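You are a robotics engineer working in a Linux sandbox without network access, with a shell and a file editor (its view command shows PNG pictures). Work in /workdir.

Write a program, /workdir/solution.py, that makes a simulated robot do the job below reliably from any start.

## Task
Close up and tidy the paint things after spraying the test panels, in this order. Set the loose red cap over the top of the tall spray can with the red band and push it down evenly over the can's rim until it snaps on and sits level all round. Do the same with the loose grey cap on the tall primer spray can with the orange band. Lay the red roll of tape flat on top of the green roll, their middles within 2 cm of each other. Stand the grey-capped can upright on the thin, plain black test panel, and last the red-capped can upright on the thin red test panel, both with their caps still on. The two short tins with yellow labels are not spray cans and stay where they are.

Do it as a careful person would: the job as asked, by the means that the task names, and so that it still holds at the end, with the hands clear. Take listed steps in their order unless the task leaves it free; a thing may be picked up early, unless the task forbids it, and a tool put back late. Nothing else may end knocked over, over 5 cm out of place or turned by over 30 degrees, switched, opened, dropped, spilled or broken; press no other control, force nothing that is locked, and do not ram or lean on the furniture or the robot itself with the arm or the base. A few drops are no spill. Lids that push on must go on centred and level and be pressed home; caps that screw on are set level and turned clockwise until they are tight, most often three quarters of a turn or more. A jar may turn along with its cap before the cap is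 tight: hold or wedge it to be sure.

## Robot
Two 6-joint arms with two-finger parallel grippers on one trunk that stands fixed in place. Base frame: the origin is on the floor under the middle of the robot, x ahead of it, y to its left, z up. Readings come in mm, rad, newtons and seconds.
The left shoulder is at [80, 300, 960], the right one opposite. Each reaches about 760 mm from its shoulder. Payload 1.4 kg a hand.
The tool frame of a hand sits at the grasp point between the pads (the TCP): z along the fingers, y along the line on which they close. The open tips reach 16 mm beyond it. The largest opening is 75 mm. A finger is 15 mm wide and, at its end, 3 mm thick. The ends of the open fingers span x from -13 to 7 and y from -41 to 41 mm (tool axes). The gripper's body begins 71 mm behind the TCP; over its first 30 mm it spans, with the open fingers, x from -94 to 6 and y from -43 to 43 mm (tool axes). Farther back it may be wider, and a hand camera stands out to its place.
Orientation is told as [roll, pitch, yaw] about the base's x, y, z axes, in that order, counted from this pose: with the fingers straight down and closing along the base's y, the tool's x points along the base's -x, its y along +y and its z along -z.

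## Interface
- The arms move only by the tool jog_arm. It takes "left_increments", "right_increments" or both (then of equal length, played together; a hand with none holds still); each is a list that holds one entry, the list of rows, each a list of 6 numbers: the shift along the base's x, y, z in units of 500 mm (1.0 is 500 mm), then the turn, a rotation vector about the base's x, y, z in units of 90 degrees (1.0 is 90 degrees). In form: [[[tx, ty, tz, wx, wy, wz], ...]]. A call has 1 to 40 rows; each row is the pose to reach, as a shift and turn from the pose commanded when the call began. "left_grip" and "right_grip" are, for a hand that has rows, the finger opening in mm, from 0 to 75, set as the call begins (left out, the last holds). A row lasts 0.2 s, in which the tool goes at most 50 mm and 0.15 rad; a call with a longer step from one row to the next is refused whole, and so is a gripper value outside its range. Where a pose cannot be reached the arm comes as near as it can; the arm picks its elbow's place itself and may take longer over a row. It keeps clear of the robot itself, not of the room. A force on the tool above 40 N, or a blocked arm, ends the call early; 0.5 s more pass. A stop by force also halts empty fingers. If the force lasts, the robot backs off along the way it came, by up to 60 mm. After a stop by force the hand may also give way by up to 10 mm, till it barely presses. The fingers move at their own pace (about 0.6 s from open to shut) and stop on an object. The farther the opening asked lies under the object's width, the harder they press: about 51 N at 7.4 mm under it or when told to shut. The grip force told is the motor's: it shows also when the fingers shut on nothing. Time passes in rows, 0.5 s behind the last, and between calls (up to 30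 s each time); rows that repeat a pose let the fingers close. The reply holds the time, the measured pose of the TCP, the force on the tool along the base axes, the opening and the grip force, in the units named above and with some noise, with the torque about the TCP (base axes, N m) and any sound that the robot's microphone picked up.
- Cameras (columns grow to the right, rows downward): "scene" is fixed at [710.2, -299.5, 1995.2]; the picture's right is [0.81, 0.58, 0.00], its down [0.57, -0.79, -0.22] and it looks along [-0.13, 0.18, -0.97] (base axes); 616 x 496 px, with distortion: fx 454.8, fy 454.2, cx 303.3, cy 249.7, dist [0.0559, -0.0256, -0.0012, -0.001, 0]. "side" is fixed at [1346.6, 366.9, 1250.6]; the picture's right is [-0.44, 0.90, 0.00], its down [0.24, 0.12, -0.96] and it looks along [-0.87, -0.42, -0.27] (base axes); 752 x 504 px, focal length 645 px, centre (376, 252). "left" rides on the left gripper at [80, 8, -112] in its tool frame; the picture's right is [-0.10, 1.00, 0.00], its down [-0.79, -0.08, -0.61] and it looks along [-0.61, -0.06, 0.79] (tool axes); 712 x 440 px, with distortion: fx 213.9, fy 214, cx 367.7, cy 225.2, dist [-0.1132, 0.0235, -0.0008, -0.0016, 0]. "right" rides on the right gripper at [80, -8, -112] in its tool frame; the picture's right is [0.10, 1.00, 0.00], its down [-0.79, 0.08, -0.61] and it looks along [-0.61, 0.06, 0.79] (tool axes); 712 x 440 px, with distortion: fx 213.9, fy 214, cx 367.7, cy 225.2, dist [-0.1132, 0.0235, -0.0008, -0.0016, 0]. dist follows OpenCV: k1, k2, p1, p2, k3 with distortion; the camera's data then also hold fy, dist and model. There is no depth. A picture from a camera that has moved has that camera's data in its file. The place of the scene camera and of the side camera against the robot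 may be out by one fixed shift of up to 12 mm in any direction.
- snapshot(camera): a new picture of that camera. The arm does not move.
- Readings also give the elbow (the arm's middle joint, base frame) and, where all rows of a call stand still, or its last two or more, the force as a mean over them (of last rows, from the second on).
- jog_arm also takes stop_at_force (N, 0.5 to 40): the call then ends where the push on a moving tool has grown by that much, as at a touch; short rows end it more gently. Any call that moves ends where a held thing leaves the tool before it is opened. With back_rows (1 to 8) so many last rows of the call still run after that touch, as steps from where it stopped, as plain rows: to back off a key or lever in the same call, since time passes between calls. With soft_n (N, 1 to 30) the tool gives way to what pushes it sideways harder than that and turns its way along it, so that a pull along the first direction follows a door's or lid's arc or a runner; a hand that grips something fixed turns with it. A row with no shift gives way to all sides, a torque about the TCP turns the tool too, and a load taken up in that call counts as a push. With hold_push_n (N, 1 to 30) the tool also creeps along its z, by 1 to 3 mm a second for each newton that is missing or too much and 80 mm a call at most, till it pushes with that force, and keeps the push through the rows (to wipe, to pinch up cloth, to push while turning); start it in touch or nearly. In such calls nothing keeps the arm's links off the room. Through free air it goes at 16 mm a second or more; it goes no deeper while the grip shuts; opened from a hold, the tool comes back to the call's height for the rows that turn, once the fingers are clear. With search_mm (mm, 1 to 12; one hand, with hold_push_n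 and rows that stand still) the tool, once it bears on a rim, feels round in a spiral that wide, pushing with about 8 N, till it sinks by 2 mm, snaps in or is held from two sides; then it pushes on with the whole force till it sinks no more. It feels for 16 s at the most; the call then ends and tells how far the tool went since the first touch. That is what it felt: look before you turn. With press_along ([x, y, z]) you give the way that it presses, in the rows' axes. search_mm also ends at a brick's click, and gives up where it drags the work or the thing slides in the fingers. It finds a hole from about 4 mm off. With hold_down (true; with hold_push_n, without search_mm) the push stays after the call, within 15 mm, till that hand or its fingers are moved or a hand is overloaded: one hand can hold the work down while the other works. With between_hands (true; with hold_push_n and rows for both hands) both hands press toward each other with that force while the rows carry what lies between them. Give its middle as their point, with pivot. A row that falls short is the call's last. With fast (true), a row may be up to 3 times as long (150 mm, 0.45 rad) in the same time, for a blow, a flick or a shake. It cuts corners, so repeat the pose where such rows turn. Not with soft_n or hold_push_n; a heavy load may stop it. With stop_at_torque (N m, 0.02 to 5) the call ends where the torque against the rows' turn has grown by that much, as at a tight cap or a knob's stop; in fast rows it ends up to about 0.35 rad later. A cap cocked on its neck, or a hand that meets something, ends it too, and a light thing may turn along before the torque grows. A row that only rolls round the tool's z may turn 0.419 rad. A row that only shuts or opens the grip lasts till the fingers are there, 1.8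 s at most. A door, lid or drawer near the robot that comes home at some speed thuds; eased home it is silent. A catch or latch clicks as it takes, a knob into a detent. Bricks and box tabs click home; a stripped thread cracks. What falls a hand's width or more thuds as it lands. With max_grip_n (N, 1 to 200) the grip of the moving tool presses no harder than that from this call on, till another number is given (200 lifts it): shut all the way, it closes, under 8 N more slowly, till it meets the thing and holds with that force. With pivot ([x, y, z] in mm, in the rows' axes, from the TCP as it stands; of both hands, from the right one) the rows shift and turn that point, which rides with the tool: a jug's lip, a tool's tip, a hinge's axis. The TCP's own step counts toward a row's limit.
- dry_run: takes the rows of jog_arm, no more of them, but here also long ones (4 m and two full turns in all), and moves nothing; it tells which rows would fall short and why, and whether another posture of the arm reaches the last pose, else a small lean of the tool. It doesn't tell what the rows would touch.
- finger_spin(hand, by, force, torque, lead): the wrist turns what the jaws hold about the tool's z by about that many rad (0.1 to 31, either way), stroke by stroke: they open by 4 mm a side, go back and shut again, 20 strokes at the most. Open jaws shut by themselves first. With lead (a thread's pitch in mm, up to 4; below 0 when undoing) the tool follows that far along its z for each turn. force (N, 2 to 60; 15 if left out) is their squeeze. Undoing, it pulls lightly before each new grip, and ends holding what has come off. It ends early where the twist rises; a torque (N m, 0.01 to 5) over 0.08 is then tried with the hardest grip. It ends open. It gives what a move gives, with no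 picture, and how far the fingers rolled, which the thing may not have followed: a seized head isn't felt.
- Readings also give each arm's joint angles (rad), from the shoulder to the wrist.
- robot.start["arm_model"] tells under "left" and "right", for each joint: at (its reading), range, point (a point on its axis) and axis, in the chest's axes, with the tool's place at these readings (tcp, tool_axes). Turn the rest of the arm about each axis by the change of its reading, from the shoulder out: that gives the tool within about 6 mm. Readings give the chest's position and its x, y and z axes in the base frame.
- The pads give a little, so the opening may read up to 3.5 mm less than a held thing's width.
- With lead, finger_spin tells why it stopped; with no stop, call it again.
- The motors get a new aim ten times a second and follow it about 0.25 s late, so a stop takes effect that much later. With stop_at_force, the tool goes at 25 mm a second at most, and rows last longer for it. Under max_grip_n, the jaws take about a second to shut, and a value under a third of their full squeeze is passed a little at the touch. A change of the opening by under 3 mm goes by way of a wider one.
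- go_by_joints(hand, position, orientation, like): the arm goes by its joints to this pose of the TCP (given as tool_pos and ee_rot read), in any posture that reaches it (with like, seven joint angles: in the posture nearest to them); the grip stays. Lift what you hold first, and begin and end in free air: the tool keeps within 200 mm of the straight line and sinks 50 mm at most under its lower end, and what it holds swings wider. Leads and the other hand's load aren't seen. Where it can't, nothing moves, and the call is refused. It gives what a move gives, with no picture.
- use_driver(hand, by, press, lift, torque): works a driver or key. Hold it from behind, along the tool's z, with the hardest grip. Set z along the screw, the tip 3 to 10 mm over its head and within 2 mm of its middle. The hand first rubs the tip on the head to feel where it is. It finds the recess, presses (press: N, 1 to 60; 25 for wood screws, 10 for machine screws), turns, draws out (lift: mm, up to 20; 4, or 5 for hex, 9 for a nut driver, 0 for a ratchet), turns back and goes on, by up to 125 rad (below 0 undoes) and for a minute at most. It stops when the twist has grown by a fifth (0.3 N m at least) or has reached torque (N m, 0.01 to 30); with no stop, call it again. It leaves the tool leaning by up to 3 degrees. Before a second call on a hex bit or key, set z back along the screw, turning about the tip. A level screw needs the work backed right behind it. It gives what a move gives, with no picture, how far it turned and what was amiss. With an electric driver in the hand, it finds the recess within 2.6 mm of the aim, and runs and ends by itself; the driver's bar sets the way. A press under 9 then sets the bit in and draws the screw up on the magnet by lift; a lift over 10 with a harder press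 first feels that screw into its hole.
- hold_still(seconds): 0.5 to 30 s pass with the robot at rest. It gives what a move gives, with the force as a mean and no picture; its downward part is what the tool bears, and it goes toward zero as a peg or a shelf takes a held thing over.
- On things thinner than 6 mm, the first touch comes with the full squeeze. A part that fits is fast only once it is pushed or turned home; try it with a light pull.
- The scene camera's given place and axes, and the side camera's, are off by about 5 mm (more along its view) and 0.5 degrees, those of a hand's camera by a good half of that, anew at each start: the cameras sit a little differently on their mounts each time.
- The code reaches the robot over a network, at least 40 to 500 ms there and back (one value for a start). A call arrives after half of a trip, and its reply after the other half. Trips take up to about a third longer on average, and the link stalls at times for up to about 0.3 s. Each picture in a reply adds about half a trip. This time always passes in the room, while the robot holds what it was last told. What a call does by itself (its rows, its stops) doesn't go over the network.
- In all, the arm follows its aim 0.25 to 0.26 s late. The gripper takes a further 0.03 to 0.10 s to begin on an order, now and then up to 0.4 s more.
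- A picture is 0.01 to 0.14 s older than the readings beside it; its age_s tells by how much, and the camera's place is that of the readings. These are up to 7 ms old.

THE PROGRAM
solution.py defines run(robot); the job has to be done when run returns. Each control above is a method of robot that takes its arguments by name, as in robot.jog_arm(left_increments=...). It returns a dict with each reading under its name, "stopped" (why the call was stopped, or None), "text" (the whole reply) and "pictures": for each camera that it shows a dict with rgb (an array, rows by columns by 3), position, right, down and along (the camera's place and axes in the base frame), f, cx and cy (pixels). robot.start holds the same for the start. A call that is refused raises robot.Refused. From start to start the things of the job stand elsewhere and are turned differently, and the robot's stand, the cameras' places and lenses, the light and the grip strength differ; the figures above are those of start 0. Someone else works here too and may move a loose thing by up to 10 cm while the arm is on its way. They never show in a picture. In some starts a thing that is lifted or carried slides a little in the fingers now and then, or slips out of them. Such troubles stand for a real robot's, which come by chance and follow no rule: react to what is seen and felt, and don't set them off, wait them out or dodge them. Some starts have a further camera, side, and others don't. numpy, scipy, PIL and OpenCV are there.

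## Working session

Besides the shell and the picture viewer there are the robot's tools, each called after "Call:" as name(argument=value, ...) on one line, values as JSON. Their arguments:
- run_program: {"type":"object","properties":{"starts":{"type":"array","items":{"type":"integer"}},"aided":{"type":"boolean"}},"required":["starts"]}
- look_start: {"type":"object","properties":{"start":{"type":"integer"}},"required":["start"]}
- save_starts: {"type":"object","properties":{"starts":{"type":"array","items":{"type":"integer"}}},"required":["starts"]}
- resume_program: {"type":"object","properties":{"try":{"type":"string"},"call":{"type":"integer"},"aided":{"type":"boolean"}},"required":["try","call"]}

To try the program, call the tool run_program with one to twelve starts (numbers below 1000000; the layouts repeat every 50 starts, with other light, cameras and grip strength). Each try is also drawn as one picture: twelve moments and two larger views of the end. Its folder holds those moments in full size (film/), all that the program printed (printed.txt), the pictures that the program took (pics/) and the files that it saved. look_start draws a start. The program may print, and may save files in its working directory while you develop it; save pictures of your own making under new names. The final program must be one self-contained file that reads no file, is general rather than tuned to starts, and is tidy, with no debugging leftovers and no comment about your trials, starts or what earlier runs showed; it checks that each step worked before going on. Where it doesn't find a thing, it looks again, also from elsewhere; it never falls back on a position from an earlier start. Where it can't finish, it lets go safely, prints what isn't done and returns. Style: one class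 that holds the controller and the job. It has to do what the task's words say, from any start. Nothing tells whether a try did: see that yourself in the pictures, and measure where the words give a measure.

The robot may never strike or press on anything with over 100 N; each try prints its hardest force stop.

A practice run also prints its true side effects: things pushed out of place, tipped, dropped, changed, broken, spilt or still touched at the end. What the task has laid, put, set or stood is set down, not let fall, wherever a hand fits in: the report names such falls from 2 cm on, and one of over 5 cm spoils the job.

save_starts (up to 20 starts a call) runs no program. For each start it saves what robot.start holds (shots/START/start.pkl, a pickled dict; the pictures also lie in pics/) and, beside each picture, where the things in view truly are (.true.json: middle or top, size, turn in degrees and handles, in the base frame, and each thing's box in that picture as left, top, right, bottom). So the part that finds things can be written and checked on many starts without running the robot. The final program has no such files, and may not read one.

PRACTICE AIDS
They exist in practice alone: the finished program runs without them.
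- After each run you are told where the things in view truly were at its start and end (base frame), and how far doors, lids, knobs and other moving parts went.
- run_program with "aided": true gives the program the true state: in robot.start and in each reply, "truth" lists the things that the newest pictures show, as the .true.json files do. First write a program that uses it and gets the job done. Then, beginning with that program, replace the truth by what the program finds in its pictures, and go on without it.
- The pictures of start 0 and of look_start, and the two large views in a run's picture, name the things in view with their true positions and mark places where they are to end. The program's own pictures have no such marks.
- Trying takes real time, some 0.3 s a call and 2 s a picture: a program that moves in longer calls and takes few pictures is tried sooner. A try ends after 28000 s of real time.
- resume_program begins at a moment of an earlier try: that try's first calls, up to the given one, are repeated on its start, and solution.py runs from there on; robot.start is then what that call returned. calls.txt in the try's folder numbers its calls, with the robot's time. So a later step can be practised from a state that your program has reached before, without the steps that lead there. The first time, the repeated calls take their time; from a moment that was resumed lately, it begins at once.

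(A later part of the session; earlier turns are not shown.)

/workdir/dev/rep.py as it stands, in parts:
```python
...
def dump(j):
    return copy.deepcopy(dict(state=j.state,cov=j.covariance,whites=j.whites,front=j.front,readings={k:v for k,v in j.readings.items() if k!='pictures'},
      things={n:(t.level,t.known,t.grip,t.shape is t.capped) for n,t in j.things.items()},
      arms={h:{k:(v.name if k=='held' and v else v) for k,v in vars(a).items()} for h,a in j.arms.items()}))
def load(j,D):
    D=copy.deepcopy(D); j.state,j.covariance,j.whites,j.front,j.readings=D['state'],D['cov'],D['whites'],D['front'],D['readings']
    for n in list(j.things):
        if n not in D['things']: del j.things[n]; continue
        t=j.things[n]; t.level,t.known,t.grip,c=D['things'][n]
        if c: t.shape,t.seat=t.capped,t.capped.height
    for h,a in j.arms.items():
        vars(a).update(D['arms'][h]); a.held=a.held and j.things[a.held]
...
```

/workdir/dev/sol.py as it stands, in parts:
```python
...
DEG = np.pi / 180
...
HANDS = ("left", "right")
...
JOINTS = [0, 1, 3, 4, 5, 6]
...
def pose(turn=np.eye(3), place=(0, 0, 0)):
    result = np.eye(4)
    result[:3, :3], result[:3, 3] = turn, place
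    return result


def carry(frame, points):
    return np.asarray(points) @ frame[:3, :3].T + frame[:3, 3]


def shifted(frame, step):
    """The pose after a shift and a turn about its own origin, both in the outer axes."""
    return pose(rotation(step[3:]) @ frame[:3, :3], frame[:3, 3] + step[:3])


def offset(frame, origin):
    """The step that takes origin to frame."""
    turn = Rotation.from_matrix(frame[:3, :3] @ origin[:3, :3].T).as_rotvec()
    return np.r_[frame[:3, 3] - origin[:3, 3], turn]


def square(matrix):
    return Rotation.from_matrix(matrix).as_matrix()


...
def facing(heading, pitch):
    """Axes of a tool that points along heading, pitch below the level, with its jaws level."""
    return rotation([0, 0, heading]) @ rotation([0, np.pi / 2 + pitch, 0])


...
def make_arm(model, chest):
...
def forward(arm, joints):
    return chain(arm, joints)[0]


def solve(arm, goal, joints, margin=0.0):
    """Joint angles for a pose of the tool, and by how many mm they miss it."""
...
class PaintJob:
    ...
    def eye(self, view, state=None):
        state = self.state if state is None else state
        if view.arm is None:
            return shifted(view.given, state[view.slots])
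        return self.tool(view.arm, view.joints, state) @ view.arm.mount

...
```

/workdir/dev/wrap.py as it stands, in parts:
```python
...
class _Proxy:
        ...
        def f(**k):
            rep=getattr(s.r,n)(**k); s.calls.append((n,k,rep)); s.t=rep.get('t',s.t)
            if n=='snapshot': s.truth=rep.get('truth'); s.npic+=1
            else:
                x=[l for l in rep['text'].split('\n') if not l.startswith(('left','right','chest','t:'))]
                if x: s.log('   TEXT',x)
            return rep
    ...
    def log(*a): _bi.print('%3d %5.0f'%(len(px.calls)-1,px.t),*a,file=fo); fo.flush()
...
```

View /workdir/view/o33.png

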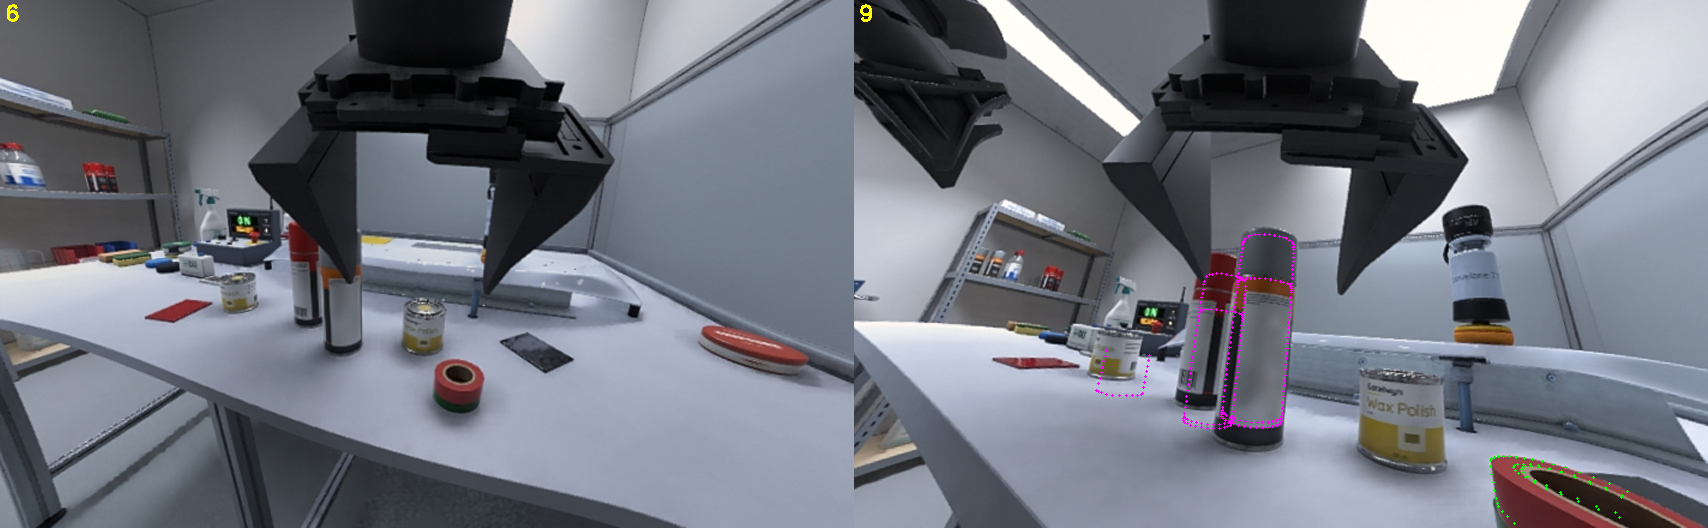

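```bash
cd /workdir && export OMP_NUM_THREADS=1 && cat > dev/cal.py <<'E'
import sys,pickle,glob; sys.path.insert(0,'/workdir/dev')
from sol import *
from scipy.optimize import least_squares
np.set_printoptions(precision=1,suppress=True,linewidth=200)
K={'cap':('lid',25.75),'can':('spray can',89.5),'tape':('insulating tape',9.5),'panel':('paint test panel',2.5),'tin':('small wax polish tin',36)}
def one(d):
    calls,frames=pickle.load(open(d+'/log.pkl','rb')); st=calls[0][2]; out=[]
    chest=pose(square(np.array(st["chest axes"]).T),st["chest position"])
    import re; E={}
    for l in open(d+'/log.txt'):
        m=re.match(r'\s*(\d+) +\d+ PIC (left|right) .*dq \[(.*)\]',l)
        if m: E[int(m[1])]=np.array(m[3].split(),float)*DEG
    for h in HANDS:
        arm=make_arm(st['arm_model'][h],chest); obs=[]; told=None; q=None
        F={f['call']:f for f in frames}
        for i,(n,k,r) in enumerate(calls):
            if h+'_joint angles' in r: q=np.array(r[h+'_joint angles'])[JOINTS]; P=pose(Rotation.from_euler('xyz',r[h+'_ee_rot']).as_matrix()@facing(0,np.pi/2),r[h+'_tool_pos'])
            if n=='snapshot' and k['camera']==h and i in F:
                p=r['pictures'][h]; G=pose(square(np.array([p[x] for x in('right','down','along')]).T),p['position'])
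                if told is None: told=inv(G)@P
                qq=solve(arm,G@told,q)[0]; pts=[]; cam=forward(arm,qq+E[i])@inv(told)
                for name,hh,fr,good in F[i]['fits']:
                    kind,z=K[name.split()[-1]]; c=carry(fr,[0,0,z]); T=[np.array(o['centre']) for o in r['truth'] if o['name']==kind and o['tilt']<2]
                    if good and T and norm(c)<420:
                        t=min(T,key=lambda t:norm(t-carry(cam,c)))
                        if norm(t-carry(cam,c))<50: pts.append((c,t))
                if pts: obs.append((qq,np.array([a for a,b in pts]),np.array([b for a,b in pts])))
        if len(obs)<10: continue
        def res(x):
            M=inv(told)@shifted(np.eye(4),x[9:]); R=[(carry(forward(arm,qq+x[:6])@M,c)+x[6:9]-t).ravel()/2 for qq,c,t in obs]
            return np.r_[np.concatenate(R)*0.5,x[:6]/(5*DEG),x[6:9]/2,x[9:12]/3,x[12:]/(0.4*DEG)]
        s=least_squares(res,np.zeros(15),loss='soft_l1',x_scale=np.r_[[.02]*6,[3]*6,[.005]*3]); r=res(s.x)[:-15].reshape(-1,3)*4
        q0=obs[len(obs)//2][0]; e=offset(forward(arm,q0+s.x[:6]),forward(arm,q0))
        out.append((d[5:],h,s.x[:6]/DEG,s.x[6:9],np.median(norm(r,axis=1)),e[:3]))
    return out
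if __name__=='__main__':
    from multiprocessing import Pool
    R=sum(Pool(2).map(one,sorted(glob.glob('runs/02[125]_*'))),[]); pickle.dump(R,open('dev/cal.pkl','wb'))
    Q=np.array([r[2] for r in R]); print(len(R),'mean',Q.mean(0),'sd',Q.std(0),'max',abs(Q).max(0)); print(np.corrcoef(Q.T)); print('shift',np.mean([r[3] for r in R],0),np.std([r[3] for r in R],0),'res',np.percentile([r[4] for r in R],[50,90,100]))
    print('tool err sd',np.std([r[5] for r in R],0))
    for r in sorted(R,key=lambda r:-norm(r[5]))[:7]: print(*r)
E
timeout 560 python dev/cal.py; cat /tmp/rep2.out | tail -2
```

```text
70 mean [-0.1  0.4 -0.   0.6 -0.4 -0.2] sd [0.5 0.4 0.5 2.6 1.4 2.1] max [ 1.4  1.5  2.1 10.5  3.3  5.9]
[[ 1.  -0.1  0.1 -0.2  0.9 -0.1]
 [-0.1  1.  -0.8  0.5 -0.1  0.2]
 [ 0.1 -0.8  1.  -0.1  0.  -0.3]
 [-0.2  0.5 -0.1  1.  -0.2 -0. ]
 [ 0.9 -0.1  0.  -0.2  1.  -0.1]
 [-0.1  0.2 -0.3 -0.  -0.1  1. ]]
shift [ 2.4 -0.2  0.4] [9.5 1.3 0.6] res [1.7 2.  2.8]
tool err sd [ 6.   3.3 10.8]
025_start28 right [-0.5  0.   2.1  8.8 -2.9 -1.7] [42.7 -1.3 -1.3] 2.5396507280675737 [-23.3  -7.7 -50.1]
022_start28 right [ 0.1  1.3 -0.2 10.5 -2.  -1.2] [31.1 -0.6  0.3] 1.8412944983593649 [-17.    2.7 -51.1]
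025_start72 left [-0.2  0.9 -0.5  4.2 -0.3 -1.2] [13.  -0.9 -0.3] 2.3509777886463725 [ -4.9   4.2 -22. ]
025_start34 left [ 0.6  0.4  0.3  3.3  1.4 -2.8] [14.  -2.3 -0.5] 1.7741431934242458 [ -6.6   3.5 -18.7]
021_start7 left [-0.5  1.5 -1.1  3.8 -1.9  1.1] [8.6 0.1 0.2] 2.234585947692953 [ -3.7  -0.4 -19.1]
022_start29 left [-0.6  0.6  0.4  2.1 -0.4 -0.2] [ 7.4 -0.8  1.4] 2.841841926060154 [  0.4   6.8 -18.1]
025_start29 left [-0.7  0.4  0.8  1.8 -0.5 -0.3] [ 8.3 -1.   1.5] 2.417306508741258 [ -2.1   8.8 -16.9]
('runs/025_start39', 176, 177, 42)
('runs/025_start23', 184, 185, 45)
```

```bash
cd /workdir; pkill -f rep.py; wc src/*; cat src/a_core.py
```

```text
  526  3455 24934 src/a_core.py
  340  1996 17648 src/b_job.py
  420  2353 20776 src/c_move.py
 1286  7804 63358 total
"""Cap two spray cans, stack two rolls of tape and stand the cans on their test panels.

Things are found by fitting their outlines to the pictures. One Kalman filter holds their
places together with the errors of the arms and cameras, and every grasp and set-down is
steered by the hand's own camera. Lengths are in mm, angles in rad, poses 4 x 4 matrices.
"""
from contextlib import suppress
from itertools import product
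from types import SimpleNamespace

import cv2
import numpy as np
from numpy.linalg import inv, norm
from scipy.sparse.csgraph import dijkstra
from scipy.spatial import ConvexHull
from scipy.spatial.transform import Rotation

DEG = np.pi / 180
TABLE = 850.0
HANDS = ("left", "right")

# Outlines of the round things from the foot up: radius, height, whether the ring there shows
# as a line, and the colour of the wall that follows ("own" is the thing's colour).
CAP = [(0, 0, 0, ""), (32.3, 0, 1, "own"), (32, 22, 0, "own"), (31.6, 47, 0, ""),
       (31, 49.7, 0, ""), (29.8, 50.8, 0, ""), (27.3, 51.2, 0, "own"), (0, 51.2, 0, "")]
TIN = [(0, 0, 0, ""), (36.9, 0.3, 0, ""), (36.9, 3, 0, ""), (35.9, 5, 0, "yellow"),
       (35.9, 31, 0, ""), (35.9, 67, 0, ""), (36.7, 68.5, 0, ""), (36.7, 71, 0, ""), (35, 72, 0, "")]
BODY = [(0, 0, 0, ""), (32.2, 0.3, 0, ""), (32, 4.7, 1, ""), (32, 135, 0, "band"), (32, 141, 0, "band")]
DOME = [(31.2, 145.7, 1, ""), (31, 147.7, 0, ""), (27, 155, 0, ""), (22.5, 160.5, 0, ""),
        (16.3, 164.5, 0, ""), (16.3, 167, 0, ""), (7.7, 167, 0, ""), (7.7, 177.5, 0, ""),
        (0, 177.5, 0, "")]
TAPE = [(0, 0, 0, ""), (31, 0.2, 1, "own"), (31, 19.5, 0, "own"), (20.4, 19.5, 1, ""),
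        (17.3, 19.5, 1, ""), (0, 19.5, 0, "")]
PANEL = (49.8, 37.3, 5.0)
TIN_TOP, SEAT = 72.0, 147.0
CAPPED = BODY + DOME[:1] + [(r, z + SEAT, 0, colour) for r, z, _, colour in CAP[1:]]

# Edge of an open finger as the hand's camera sees it, and the finger's bulk (tool frame).
FINGER_EDGE = [(-40.7, 37.5, -35), (-6.9, 37.5, 16), (6.5, 37.5, 16), (6.5, 40.5, 16),
               (8.5, 43.6, -12.5), (8, 48.3, -22.4)]
FINGER_ROOT = [(7, 59, -45), (7, 64, -68), (7, 37.5, -68), (-62, 37.5, -68), (-62, 60, -68)]
PALM = list(product((-94, 7), (-64, 64), (-58, -190)))
# Balls (x, y, z, radius) that fill the fingers, and the rest of the hand with its camera.
FINGER_BALLS = [(0, 36, 8, 8), (-6, 34, -14, 13), (-16, 38, -38, 22)]
BODY_BALLS = [(-20, 35, -80, 28), (-65, 35, -80, 28), (-44, 0, -125, 36), (-44, 0, -165, 40),
              (35, 0, -118, 14), (80, 6, -116, 19)]
JOINTS = [0, 1, 3, 4, 5, 6]
STIFFNESS = np.array([80, 80, 80, 10, 10, 10]) * 1000.0  # N mm per rad
FRICTION = np.array([2.5, 8.5, 6.5, 7, 3.5, 4]) / 1000  # rad by which a joint trails its aim
KK = 0.7
PLAY = np.array([0.7, 1.0, 1.0, 4.0, 1.5, 2.3]) * DEG  # how far a joint may lie from its reading
HUES = {"red": (-2, 13), "orange": (25, 11), "yellow": (50, 14), "green": (125, 40)}


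# ---------------------------------------------------------------- poses

def rotation(vector):
    return cv2.Rodrigues(np.asarray(vector, float))[0]


def pose(turn=np.eye(3), place=(0, 0, 0)):
    result = np.eye(4)
    result[:3, :3], result[:3, 3] = turn, place
    return result


def carry(frame, points):
    return np.asarray(points) @ frame[:3, :3].T + frame[:3, 3]


def shifted(frame, step):
    """The pose after a shift and a turn about its own origin, both in the outer axes."""
    return pose(rotation(step[3:]) @ frame[:3, :3], frame[:3, 3] + step[:3])


def offset(frame, origin):
    """The step that takes origin to frame."""
    turn = Rotation.from_matrix(frame[:3, :3] @ origin[:3, :3].T).as_rotvec()
    return np.r_[frame[:3, 3] - origin[:3, 3], turn]


def square(matrix):
    return Rotation.from_matrix(matrix).as_matrix()


def spread(frame, shifts, turns, lever=(0, 0, 0)):
    """Covariance of a step, lever away from frame, from deviations along and about its axes."""
    root = np.kron(np.eye(2), frame[:3, :3]) * np.r_[shifts, np.multiply(turns, DEG)]
    root[:3] += np.cross(root[3:].T, lever).T
    return root @ root.T


def facing(heading, pitch):
    """Axes of a tool that points along heading, pitch below the level, with its jaws level."""
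    return rotation([0, 0, heading]) @ rotation([0, np.pi / 2 + pitch, 0])


def grip_at(height, pitch, lead=0.0):
    """Pose in the tool's frame of an upright thing gripped at that height, lead ahead of the TCP."""
    return inv(pose(facing(0, pitch), (-lead, 0, height)))


def cap_grip(pitch):
    return grip_at(28, pitch)


def can_grip(pitch):
    return grip_at(94, pitch, 3)


def tape_grip(pitch):
    """The fingers' lowest corners meet the roll's sides, just clear of the table."""
    sin, cos = np.sin(pitch), np.cos(pitch)
    return grip_at(3 + 16 * sin + 7 * cos, pitch, 16 * cos - 7 * sin - 1)


def heading_of(tool):
    return np.arctan2(-tool[0, 1], tool[1, 1])


def tool_for(grip, place, heading):
    """Pose of the tool at which a thing that sits at grip in the hand stands upright at place."""
    tool = inv(grip)
    return pose(rotation([0, 0, heading - heading_of(tool)]), place) @ tool


def backed(tool, back, up):
    """The pose drawn back along its heading, and raised."""
    ahead = np.cross(tool[:3, 1], [0, 0, 1])
    return pose(tool[:3, :3], tool[:3, 3] - back * ahead / norm(ahead) + [0, 0, up])


def in_steps(stations, stride):
    """Poses along straight lines through the stations, easing in and out of each line."""
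    poses = []
    for start, end in zip(stations, stations[1:]):
        step = offset(end, start)
        count = 3 + int(1.5 * max(norm(step[:3]), 300 * norm(step[3:])) / stride)
        share = np.arange(1, count + 1) / count
        poses += [shifted(start, step * s) for s in share ** 2 * (3 - 2 * share)]
    return poses


# How each kind of thing is handled: the grip, its pitches by preference (degrees), the weight (N),
# the stations (back, up) at which the hand looks on its way to the grasp and to the set-down,
# and how closely it must be lined up there.
CAP_STYLE = SimpleNamespace(
    grip=cap_grip, pitches=(25, 20, 15, 11, 7, 3, 36, 42, 50), weight=0.0,
    grasp=[(100, 60), (60, 35), (28, 12)], drop=[(45, 55), (0, 48), (0, 22)], tolerance=1.5)
TAPE_STYLE = SimpleNamespace(
    grip=tape_grip, pitches=(65, 57, 50, 43, 36, 30), weight=0.0,
    grasp=[(35, 100), (15, 55), (4, 24)], drop=[(20, 55), (0, 35), (0, 18)], tolerance=2.0)
CAN_STYLE = SimpleNamespace(
    grip=can_grip, pitches=(18, 14, 10, 6, 2), weight=4.1,
    grasp=[(165, 40), (80, 15), (35, 0)], drop=[(70, 40), (0, 35), (0, 20)], tolerance=3.0)
# Places (x, y, z) and headings and pitches (degrees) from which the left hand views the table;
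# the right hand mirrors them. The first is where the arms wait.
LOOKOUTS = [((350, 260, 1090), -8, 42), ((400, 140, 1130), -12, 48), ((380, 440, 1100), -22, 44)]


# ---------------------------------------------------------------- arms

def make_arm(model, chest):
    points = carry(chest, model["point"])[JOINTS]
    axes = np.array(model["axis"])[JOINTS] @ chest[:3, :3].T
    limits, zero = np.array(model["range"], float)[JOINTS], np.array(model["at"])[JOINTS]
    upper, lower = (link / norm(link) for link in np.diff(points[1:4], axis=0))
    limits[2, 0] = max(limits[2, 0], zero[2] - np.arccos(upper @ lower) + 0.1)
    return SimpleNamespace(points=points, axes=axes / norm(axes, axis=1, keepdims=True),
                           limits=limits, zero=zero,
                           tool=chest @ pose(square(np.array(model["tool_axes"]).T), model["tcp"]))


def chain(arm, joints):
    """Pose of the tool, and the points and directions of the joints' axes."""
    turn, shift, points, axes = np.eye(3), np.zeros(3), [], []
    for point, axis, angle in zip(arm.points, arm.axes, joints - arm.zero):
        points.append(turn @ point + shift)
        axes.append(turn @ axis)
        turn = turn @ rotation(axis * angle)
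        shift = points[-1] - turn @ point
    return pose(turn, shift) @ arm.tool, np.array(points), np.array(axes)


def forward(arm, joints):
    return chain(arm, joints)[0]


def solve(arm, goal, joints, margin=0.0):
    """Joint angles for a pose of the tool, and by how many mm they miss it."""
    for _ in range(25):
        tool, points, axes = chain(arm, joints)
        miss = offset(goal, tool) * [1, 1, 1, 200, 200, 200]
        if norm(miss) < 0.03:
            break
        slope = np.c_[np.cross(axes, tool[:3, 3] - points), 200 * axes]
        step = slope @ np.linalg.solve(slope.T @ slope + 20 * np.eye(6), miss)
        joints = (joints + step * min(1, 0.4 / abs(step).max())).clip(
            arm.limits[:, 0] + margin, arm.limits[:, 1] - margin)
    return joints, norm(miss)


def aim_for(arm, joints, lift):
    """The pose to command so that the soft joints come to these angles, lifting with that force."""
    tool, points, axes = chain(arm, joints)
    lean = lift * np.cross(axes, tool[:3, 3] - points)[:, 2] / STIFFNESS
    return forward(arm, joints + lean + FRICTION * arm.drift)


# ---------------------------------------------------------------- shapes

def round_shape(profile, **colours):
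    """A solid of revolution, with samples of its coloured walls and its convex hull."""
    radius, height, lines = (np.array([row[k] for row in profile], float) for k in range(3))
    angles = np.linspace(0, 2 * np.pi, 16, endpoint=False)
    ring = np.c_[np.cos(angles), np.sin(angles), np.zeros(16)]
    paint = []
    for (r0, z0, _, colour), (r1, z1, _, _) in zip(profile, profile[1:]):
        if colour:
            normal = ring * (z1 - z0) + [0, 0, r0 - r1]
            paint.append((colours.get(colour, colour),
                          ring * (r0 + r1) / 2 + [0, 0, (z0 + z1) / 2], normal))
    corners = np.vstack([ring * r + [0, 0, z] for r, z in zip(radius, height)])
    return SimpleNamespace(outline=lambda eye, gap: round_outline(radius, height, lines, eye, gap),
                           paint=paint, hull=hull(corners), radius=radius.max(),
                           height=height.max(), round=True)


def round_outline(radius, height, lines, eye, gap):
    """Points and tangents of the silhouette and the marked rings, as seen from eye."""
    far, bearing = np.hypot(eye[0], eye[1]), np.arctan2(eye[1], eye[0])
    dr, dz = np.diff(radius), np.diff(height)
    length = np.hypot(dr, dz)
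    reach, limit = dz * far, dz * radius[:-1] + dr * (eye[2] - height[:-1])
    parts = []
    for k in np.flatnonzero(abs(reach) > abs(limit)):
        count = int(length[k] / gap + 0.6)
        along = (np.arange(count) + 0.5) / max(count, 1)
        for side in (1, -1):
            angle = bearing + side * np.arccos(limit[k] / reach[k])
            out = np.array([np.cos(angle), np.sin(angle), 0])
            run = out * dr[k] + [0, 0, dz[k]]
            points = out * radius[k] + [0, 0, height[k]] + along[:, None] * run
            parts.append(np.c_[points, np.tile(run / length[k], (count, 1))])
    for k in range(1, len(length)):
        angle = np.linspace(0, 2 * np.pi, int(2 * np.pi * radius[k] / gap), endpoint=False)
        below, above = (reach[j] * np.cos(angle) > limit[j] for j in (k - 1, k))
        angle = bearing + angle[below | above if lines[k] else below ^ above]
        cos, sin = np.cos(angle), np.sin(angle)
        parts.append(np.c_[radius[k] * cos, radius[k] * sin, height[k] + 0 * cos, -sin, cos, 0 * cos])
    edge = np.vstack(parts)
    rays = eye - edge[:, :3]
    rays /= norm(rays, axis=1, keepdims=True)
    probes = edge[:, None, :3] + rays[:, None] * np.geomspace(1.5, 55, 10)[:, None]
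    order = np.argsort(height, kind="stable")
    wall = np.interp(probes[..., 2], height[order], radius[order], left=0, right=0)
    return edge[~(norm(probes[..., :2], axis=2) < wall - 0.4).any(1)]


def line_outline(corners, gap):
    parts = []
    for start, end in zip(corners, corners[1:]):
        run = np.subtract(end, start)
        count = max(1, int(norm(run) / gap))
        along = (np.arange(count)[:, None] + 0.5) / count
        parts.append(np.c_[start + along * run, np.tile(run / norm(run), (count, 1))])
    return np.vstack(parts)


def panel_shape(colour):
    top = np.array([(1, 1, 1), (-1, 1, 1), (-1, -1, 1), (1, -1, 1), (1, 1, 1)]) * PANEL

    def outline(eye, gap):
        edge = line_outline(top, gap)
        outward = np.cross(edge[:, 3:], [0, 0, 1])
        edge[((eye - edge[:, :3]) * outward).sum(1) > 0, 2] = 0
        return edge

    face = np.array(list(product(np.linspace(-0.8, 0.8, 5), (-0.7, 0, 0.7), [1]))) * PANEL
    return SimpleNamespace(outline=outline, paint=[(colour, face, 0 * face + [0, 0, 30])],
                           hull=hull(np.vstack([top, top * [1, 1, 0]])),
                           radius=PANEL[0], height=PANEL[2], round=False)


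def finger_shape():
    def outline(_, gap):
        return np.vstack([line_outline(np.array(FINGER_EDGE) * [1, side, 1], gap)
                          for side in (1, -1)])

    return SimpleNamespace(outline=outline, paint=[], height=0.0)


def hull(points):
    """Planes of the convex hull; a point lies inside where all give it a negative value."""
    return np.unique(ConvexHull(points).equations.round(4), axis=0)


def link_hulls(points, tool):
    """Generous solids round an arm's links and its hand, each with the pose of its planes."""
    cube = np.array(list(product((-45, 45), repeat=3)))
    links = [np.vstack([start + cube, end + cube]) for start, end in zip(points[1:4], points[2:5])]
    fingers = list(product((-62, 10), (-55, 55), (-60, 16)))
    camera = list(product((0, 105), (-30, 30), (-90, -140)))
    return [(np.eye(4), hull(link)) for link in links] + [(tool, hull(part)) for part in (PALM, fingers, camera)]


def behind(points, eye, planes):
    """Which of the points the convex solid, with a thin margin, hides from eye."""
    outside = points @ planes[:, :3].T + planes[:, 3] - 1.5
    slope = (points - eye) @ planes[:, :3].T + 1e-9
    cross = outside / slope
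    enter = np.where(slope > 0, cross, 0).max(1).clip(0)
    return enter < np.where(slope < 0, cross, 1).min(1).clip(None, 1)


# ---------------------------------------------------------------- pictures

def project(view, points):
    """Pixels of points that are given in the camera's frame."""
    depth = np.maximum(points[..., 2], 1.0)
    x, y = ((points[..., k] / depth).clip(-3, 3) for k in (0, 1))
    k1, k2, p1, p2, k3 = view.lens
    r2 = x * x + y * y
    gain = 1 + r2 * (k1 + r2 * (k2 + r2 * k3))
    u = x * gain + 2 * p1 * x * y + p2 * (r2 + 2 * x * x)
    v = y * gain + 2 * p2 * x * y + p1 * (r2 + 2 * y * y)
    return np.stack([u, v], -1) * view.focal + view.centre


def sample(image, pixels):
    grid = pixels.reshape(len(pixels), -1, 2).astype(np.float32)
    values = cv2.remap(image, grid, None, cv2.INTER_LINEAR)
    return values.reshape(pixels.shape[:-1] + image.shape[2:])


def make_view(picture):
    axes = square(np.array([picture[key] for key in ("right", "down", "along")]).T)
    return SimpleNamespace(
        image=cv2.GaussianBlur(np.asarray(picture["rgb"], np.float32) / 255, (0, 0), 0.6),
        given=pose(axes, picture["position"]), lens=np.float32(picture.get("dist", [0] * 5)),
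        focal=np.float32([picture["f"], picture.get("fy", picture["f"])]),
        centre=np.float32([picture["cx"], picture["cy"]]), fields={})


def table_samples(view, ahead):
    """Colours of the table's plane along a line from right to left at each distance ahead."""
    spots = np.array([[(x, y, TABLE) for y in range(-500, 500, 10)] for x in ahead])
    return sample(view.image, project(view, carry(inv(view.given), spots)))


def table_white(view):
    """Colour of the bare table, which most of the work area shows."""
    values = table_samples(view, range(460, 700, 10)).reshape(-1, 3)
    values = values[values.min(1) > 0]
    return np.median(values[values.sum(1) >= np.median(values.sum(1))], axis=0)


def table_front(view):
    """How far ahead the light table begins."""
    ahead = np.arange(250, 600, 5)
    light = table_samples(view, ahead).sum(2)
    return ahead[2 + np.median(light[4:] - light[:-4], axis=1).argmax()]


def develop(view, white):
    """Add the colour maps and the thinned, oriented edges to a view."""
    view.image = image = (view.image / white).astype(np.float32)
    hue, saturation, value = cv2.split(cv2.cvtColor(image, cv2.COLOR_RGB2HSV))
    vivid = ((saturation - 0.2) / 0.2).clip(0, 1) * (value / 0.1 - 0.5).clip(0, 1)
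    view.colours = {name: vivid * ((width - abs((hue - middle + 180) % 360 - 180)) / 5 + 0.5).clip(0, 1)
                    for name, (middle, width) in HUES.items()}
    view.colours["grey"] = (1 - vivid) * (np.minimum(value - 0.2, 0.95 - value) / 0.1).clip(0, 1)
    view.colours["black"] = (1 - vivid) * ((0.6 - value) / 0.25).clip(0, 1)
    dx, dy = (cv2.Sobel(image, cv2.CV_32F, *order) / 8 for order in ((1, 0), (0, 1)))
    double = np.dstack([(dx * dx - dy * dy).sum(2), (2 * dx * dy).sum(2)])
    power = norm(double, axis=2, keepdims=True)
    ridge = cv2.Canny((dx * 4000).astype(np.int16), (dy * 4000).astype(np.int16), 25, 25,
                      L2gradient=True)
    view.edges = double / (power + 0.02 ** 2) * (ridge[..., None] > 0)


def edge_field(view, blur):
    if blur not in view.fields:
        view.fields[blur] = cv2.GaussianBlur(view.edges, (0, 0), blur) * np.float32(2.5 * blur)
    return view.fields[blur]


def in_sight(view, points, blockers):
    pixels = project(view, points)
    size = np.array(view.image.shape[1::-1])
    seen = ((pixels > 3) & (pixels < size - 4)).all(1)
    seen &= norm(points[:, :2], axis=1) < 1.9 * points[:, 2]
    for frame, planes in blockers:
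        back = inv(frame)
        seen &= ~behind(carry(back, points), back[:3, 3], planes)
    return seen


def render(view, shape, frame, blockers, spacing):
    """What the camera should see of a shape: its outline, and spots of its colours."""
    eye = inv(frame)[:3, 3]
    gap = max(1.2, spacing * norm(eye - [0, 0, shape.height / 2]) / view.focal[0])
    edge = shape.outline(eye, gap)
    points = carry(frame, edge[:, :3])
    seen = in_sight(view, points, blockers)
    if seen.sum() < 12:
        return None
    points, tangents = points[seen], edge[seen, 3:] @ frame[:3, :3].T
    pixels = project(view, points)
    run = project(view, points + 0.2 * tangents) - pixels
    normals = run[:, ::-1] * [-1, 1] / (norm(run, axis=1, keepdims=True) + 1e-9)
    slope = np.stack([((project(view, points + 0.1 * axis) - pixels) * normals).sum(1) / 0.1
                      for axis in np.eye(3)], 1)
    spots = []
    for colour, places, normal in shape.paint:  # a normal is as long as its patch is wide
        rays = eye - places
        breadth = (rays * normal).sum(1) * view.focal[0] / (rays * rays).sum(1)
        upright = (rays * normal).sum(1) / norm(rays, axis=1) / norm(normal, axis=1)
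        weight = np.minimum((breadth - 1) / 2, upright - 0.15)
        places = carry(frame, places)
        keep = (weight > 0) & in_sight(view, places, blockers)
        if keep.any():
            spots.append((colour, places[keep], weight[keep]))
    return SimpleNamespace(points=points, pixels=pixels, normals=normals, spots=spots,
                           jacobian=np.c_[slope, np.cross(points - frame[:3, 3], slope)],
                           share=seen.mean(), origin=frame[:3, 3])


def rate(view, model, steps, blur):
    """Agreement of edges and of colours with the model, for each small step of its pose."""
    turns = Rotation.from_rotvec(steps[:, 3:]).as_matrix().transpose(0, 2, 1).astype(np.float32)
    places = (steps[:, None, :3] + model.origin).astype(np.float32)

    def pixels(points):
        return project(view, (points - model.origin).astype(np.float32) @ turns + places)

    nx, ny = model.normals.T
    field = sample(edge_field(view, blur), pixels(model.points))
    edges = (field[..., 0] * (nx * nx - ny * ny) + field[..., 1] * 2 * nx * ny).clip(-0.5, 1)
    colour, total = np.zeros(len(steps)), 0.0
    for name, points, weight in model.spots:
        colour += sample(view.colours[name], pixels(points)) @ weight
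        total += weight.sum()
    return edges.mean(1), (colour + 0.25) / (total + 0.5)


def scan(view, model, covariance, pitch, extent=3.0, budget=4000):
    """Best step on a grid that covers the covariance; gives the grid cell's covariance too."""
    root = np.linalg.cholesky(covariance)
    motion = model.jacobian @ root
    sizes, axes = np.linalg.eigh(motion.T @ motion / len(motion))
    sizes = np.sqrt(sizes.clip(1e-9))
    while np.prod(2 * np.round(extent * sizes / pitch) + 1) > 2 * budget:
        pitch *= 1.1
    ticks = [np.arange(-n, n + 1) * pitch / size
             for size, n in zip(sizes, np.round(extent * sizes / pitch))]
    grid = np.stack(np.meshgrid(*ticks), -1).reshape(-1, 6)
    grid = grid[norm(grid, axis=1) <= 1.25 * extent]
    steps = grid @ (root @ axes).T
    edges, colour = rate(view, model, steps, max(1.0, round(1.4 * pitch) / 2))
    scores = edges + 0.45 * colour - 0.01 * (grid * grid).sum(1) * (extent > 2)
    cell = root @ axes * np.minimum(1, 0.5 * pitch / sizes)
    return scores.max(), steps[scores.argmax()], cell @ cell.T


def edge_gaps(view, model, reach):
    """Distance along each outline normal to the likeliest edge, and how much that edge counts."""
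    ticks = np.arange(-reach - 1.5, reach + 1.6, 0.5)
    across = model.normals[:, None, None] * ticks[:, None, None]
    along = (model.normals[:, ::-1] * [1, -1])[:, None, None] * np.array([[-1.0], [0], [1]])
    strips = (sample(view.image, model.pixels[:, None, None] + across + along) ** 2.2).mean(2)
    slope, ticks = norm(strips[:, 2:] - strips[:, :-2], axis=2), ticks[2:-2]
    before, here, after = slope[:, :-2], slope[:, 1:-1], slope[:, 2:]
    light = strips[:, 2:-2].mean(2) + 0.003
    peaks = here * (here >= before) * (here > after) / (2.2 * light ** 0.55)
    best = np.arange(len(peaks)), (np.sqrt(peaks) * np.exp(-(ticks / reach) ** 2)).argmax(1)
    fine = (before - after)[best] / ((before - 2 * here + after)[best] - 1e-9) / 4
    return ticks[best[1]] + fine.clip(-0.5, 0.5), (peaks[best] / 0.05).clip(0, 1)


def locate(view, shape, guess, covariance, blockers=()):
    """Fit a shape near its guessed pose in the camera's frame; None if it is out of sight."""
    frame, cell = guess, covariance
    for spacing, pitch in ((5, 2.0), (4, 1.0), (4, 0.7)):
        model = render(view, shape, frame, blockers, spacing)
        if model is None:
            return None
        _, step, cell = scan(view, model, cell, pitch, budget=2500)
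        frame = shifted(frame, step)
    prior = np.diag([0, 0, 0, 0, 0, 0, 0.3 ** -2])  # the last unknown is a swell of the outline
    prior[:6, :6] = inv(covariance)
    for reach in (3, 2.5, 2, 2):
        model = render(view, shape, frame, blockers, 2.5)
        if model is None:
            return None
        gaps, trust = edge_gaps(view, model, reach)
        middle = project(view, carry(frame, [0, 0, shape.height / 2]))
        slope = np.c_[model.jacobian, np.sign(((model.pixels - middle) * model.normals).sum(1))]
        step, drift = np.zeros(7), np.r_[offset(frame, guess), 0]
        for _ in range(4):
            weight = trust / (1 + ((gaps - slope @ step) / (0.45 * reach)) ** 2) ** 2
            weighted = slope.T * weight * min(2.0, 80 / len(gaps))
            step = np.linalg.solve(weighted @ slope + prior, weighted @ gaps - prior @ drift)
        frame = shifted(frame, step[:6])
    edges, colour = rate(view, model, step[None, :6], 1.0)
    prior, posterior = prior[:6, :6], inv(weighted @ slope + prior)[:6, :6]
    drift = offset(frame, guess)
    return SimpleNamespace(frame=frame, information=inv(posterior) - prior, pull=prior @ drift,
                           surprise=np.sqrt(drift @ prior @ drift), edges=edges[0],
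                           colour=colour[0], share=model.share, count=len(gaps),
                           score=edges[0] + 0.25 * colour[0])


def sweep(view, shape, camera, height, places, size, blockers):
    """Search square patches of the table for an upright shape; best (score, x, y, yaw) first."""
    back, found = inv(camera), []
    yaws = [0.0] if shape.round else np.arange(0, 180, 30) * DEG
    for place, yaw in product(places, yaws):
        frame = back @ pose(rotation([0, 0, yaw]), [*place, height])
        model = render(view, shape, frame, blockers, 4)
        if model is not None and model.share > 0.4:
            patch = spread(back, (size / 3, size / 3, 0.01), (0.01, 0.01, 0.01 if shape.round else 10))
            score, step, _ = scan(view, model, patch, 1.5, extent=1.7, budget=1500)
            frame = camera @ shifted(frame, step)
            found.append(((score - 0.4) * model.share, frame[0, 3], frame[1, 3], np.arctan2(frame[1, 0], frame[0, 0])))
    return sorted(found, reverse=True)
```

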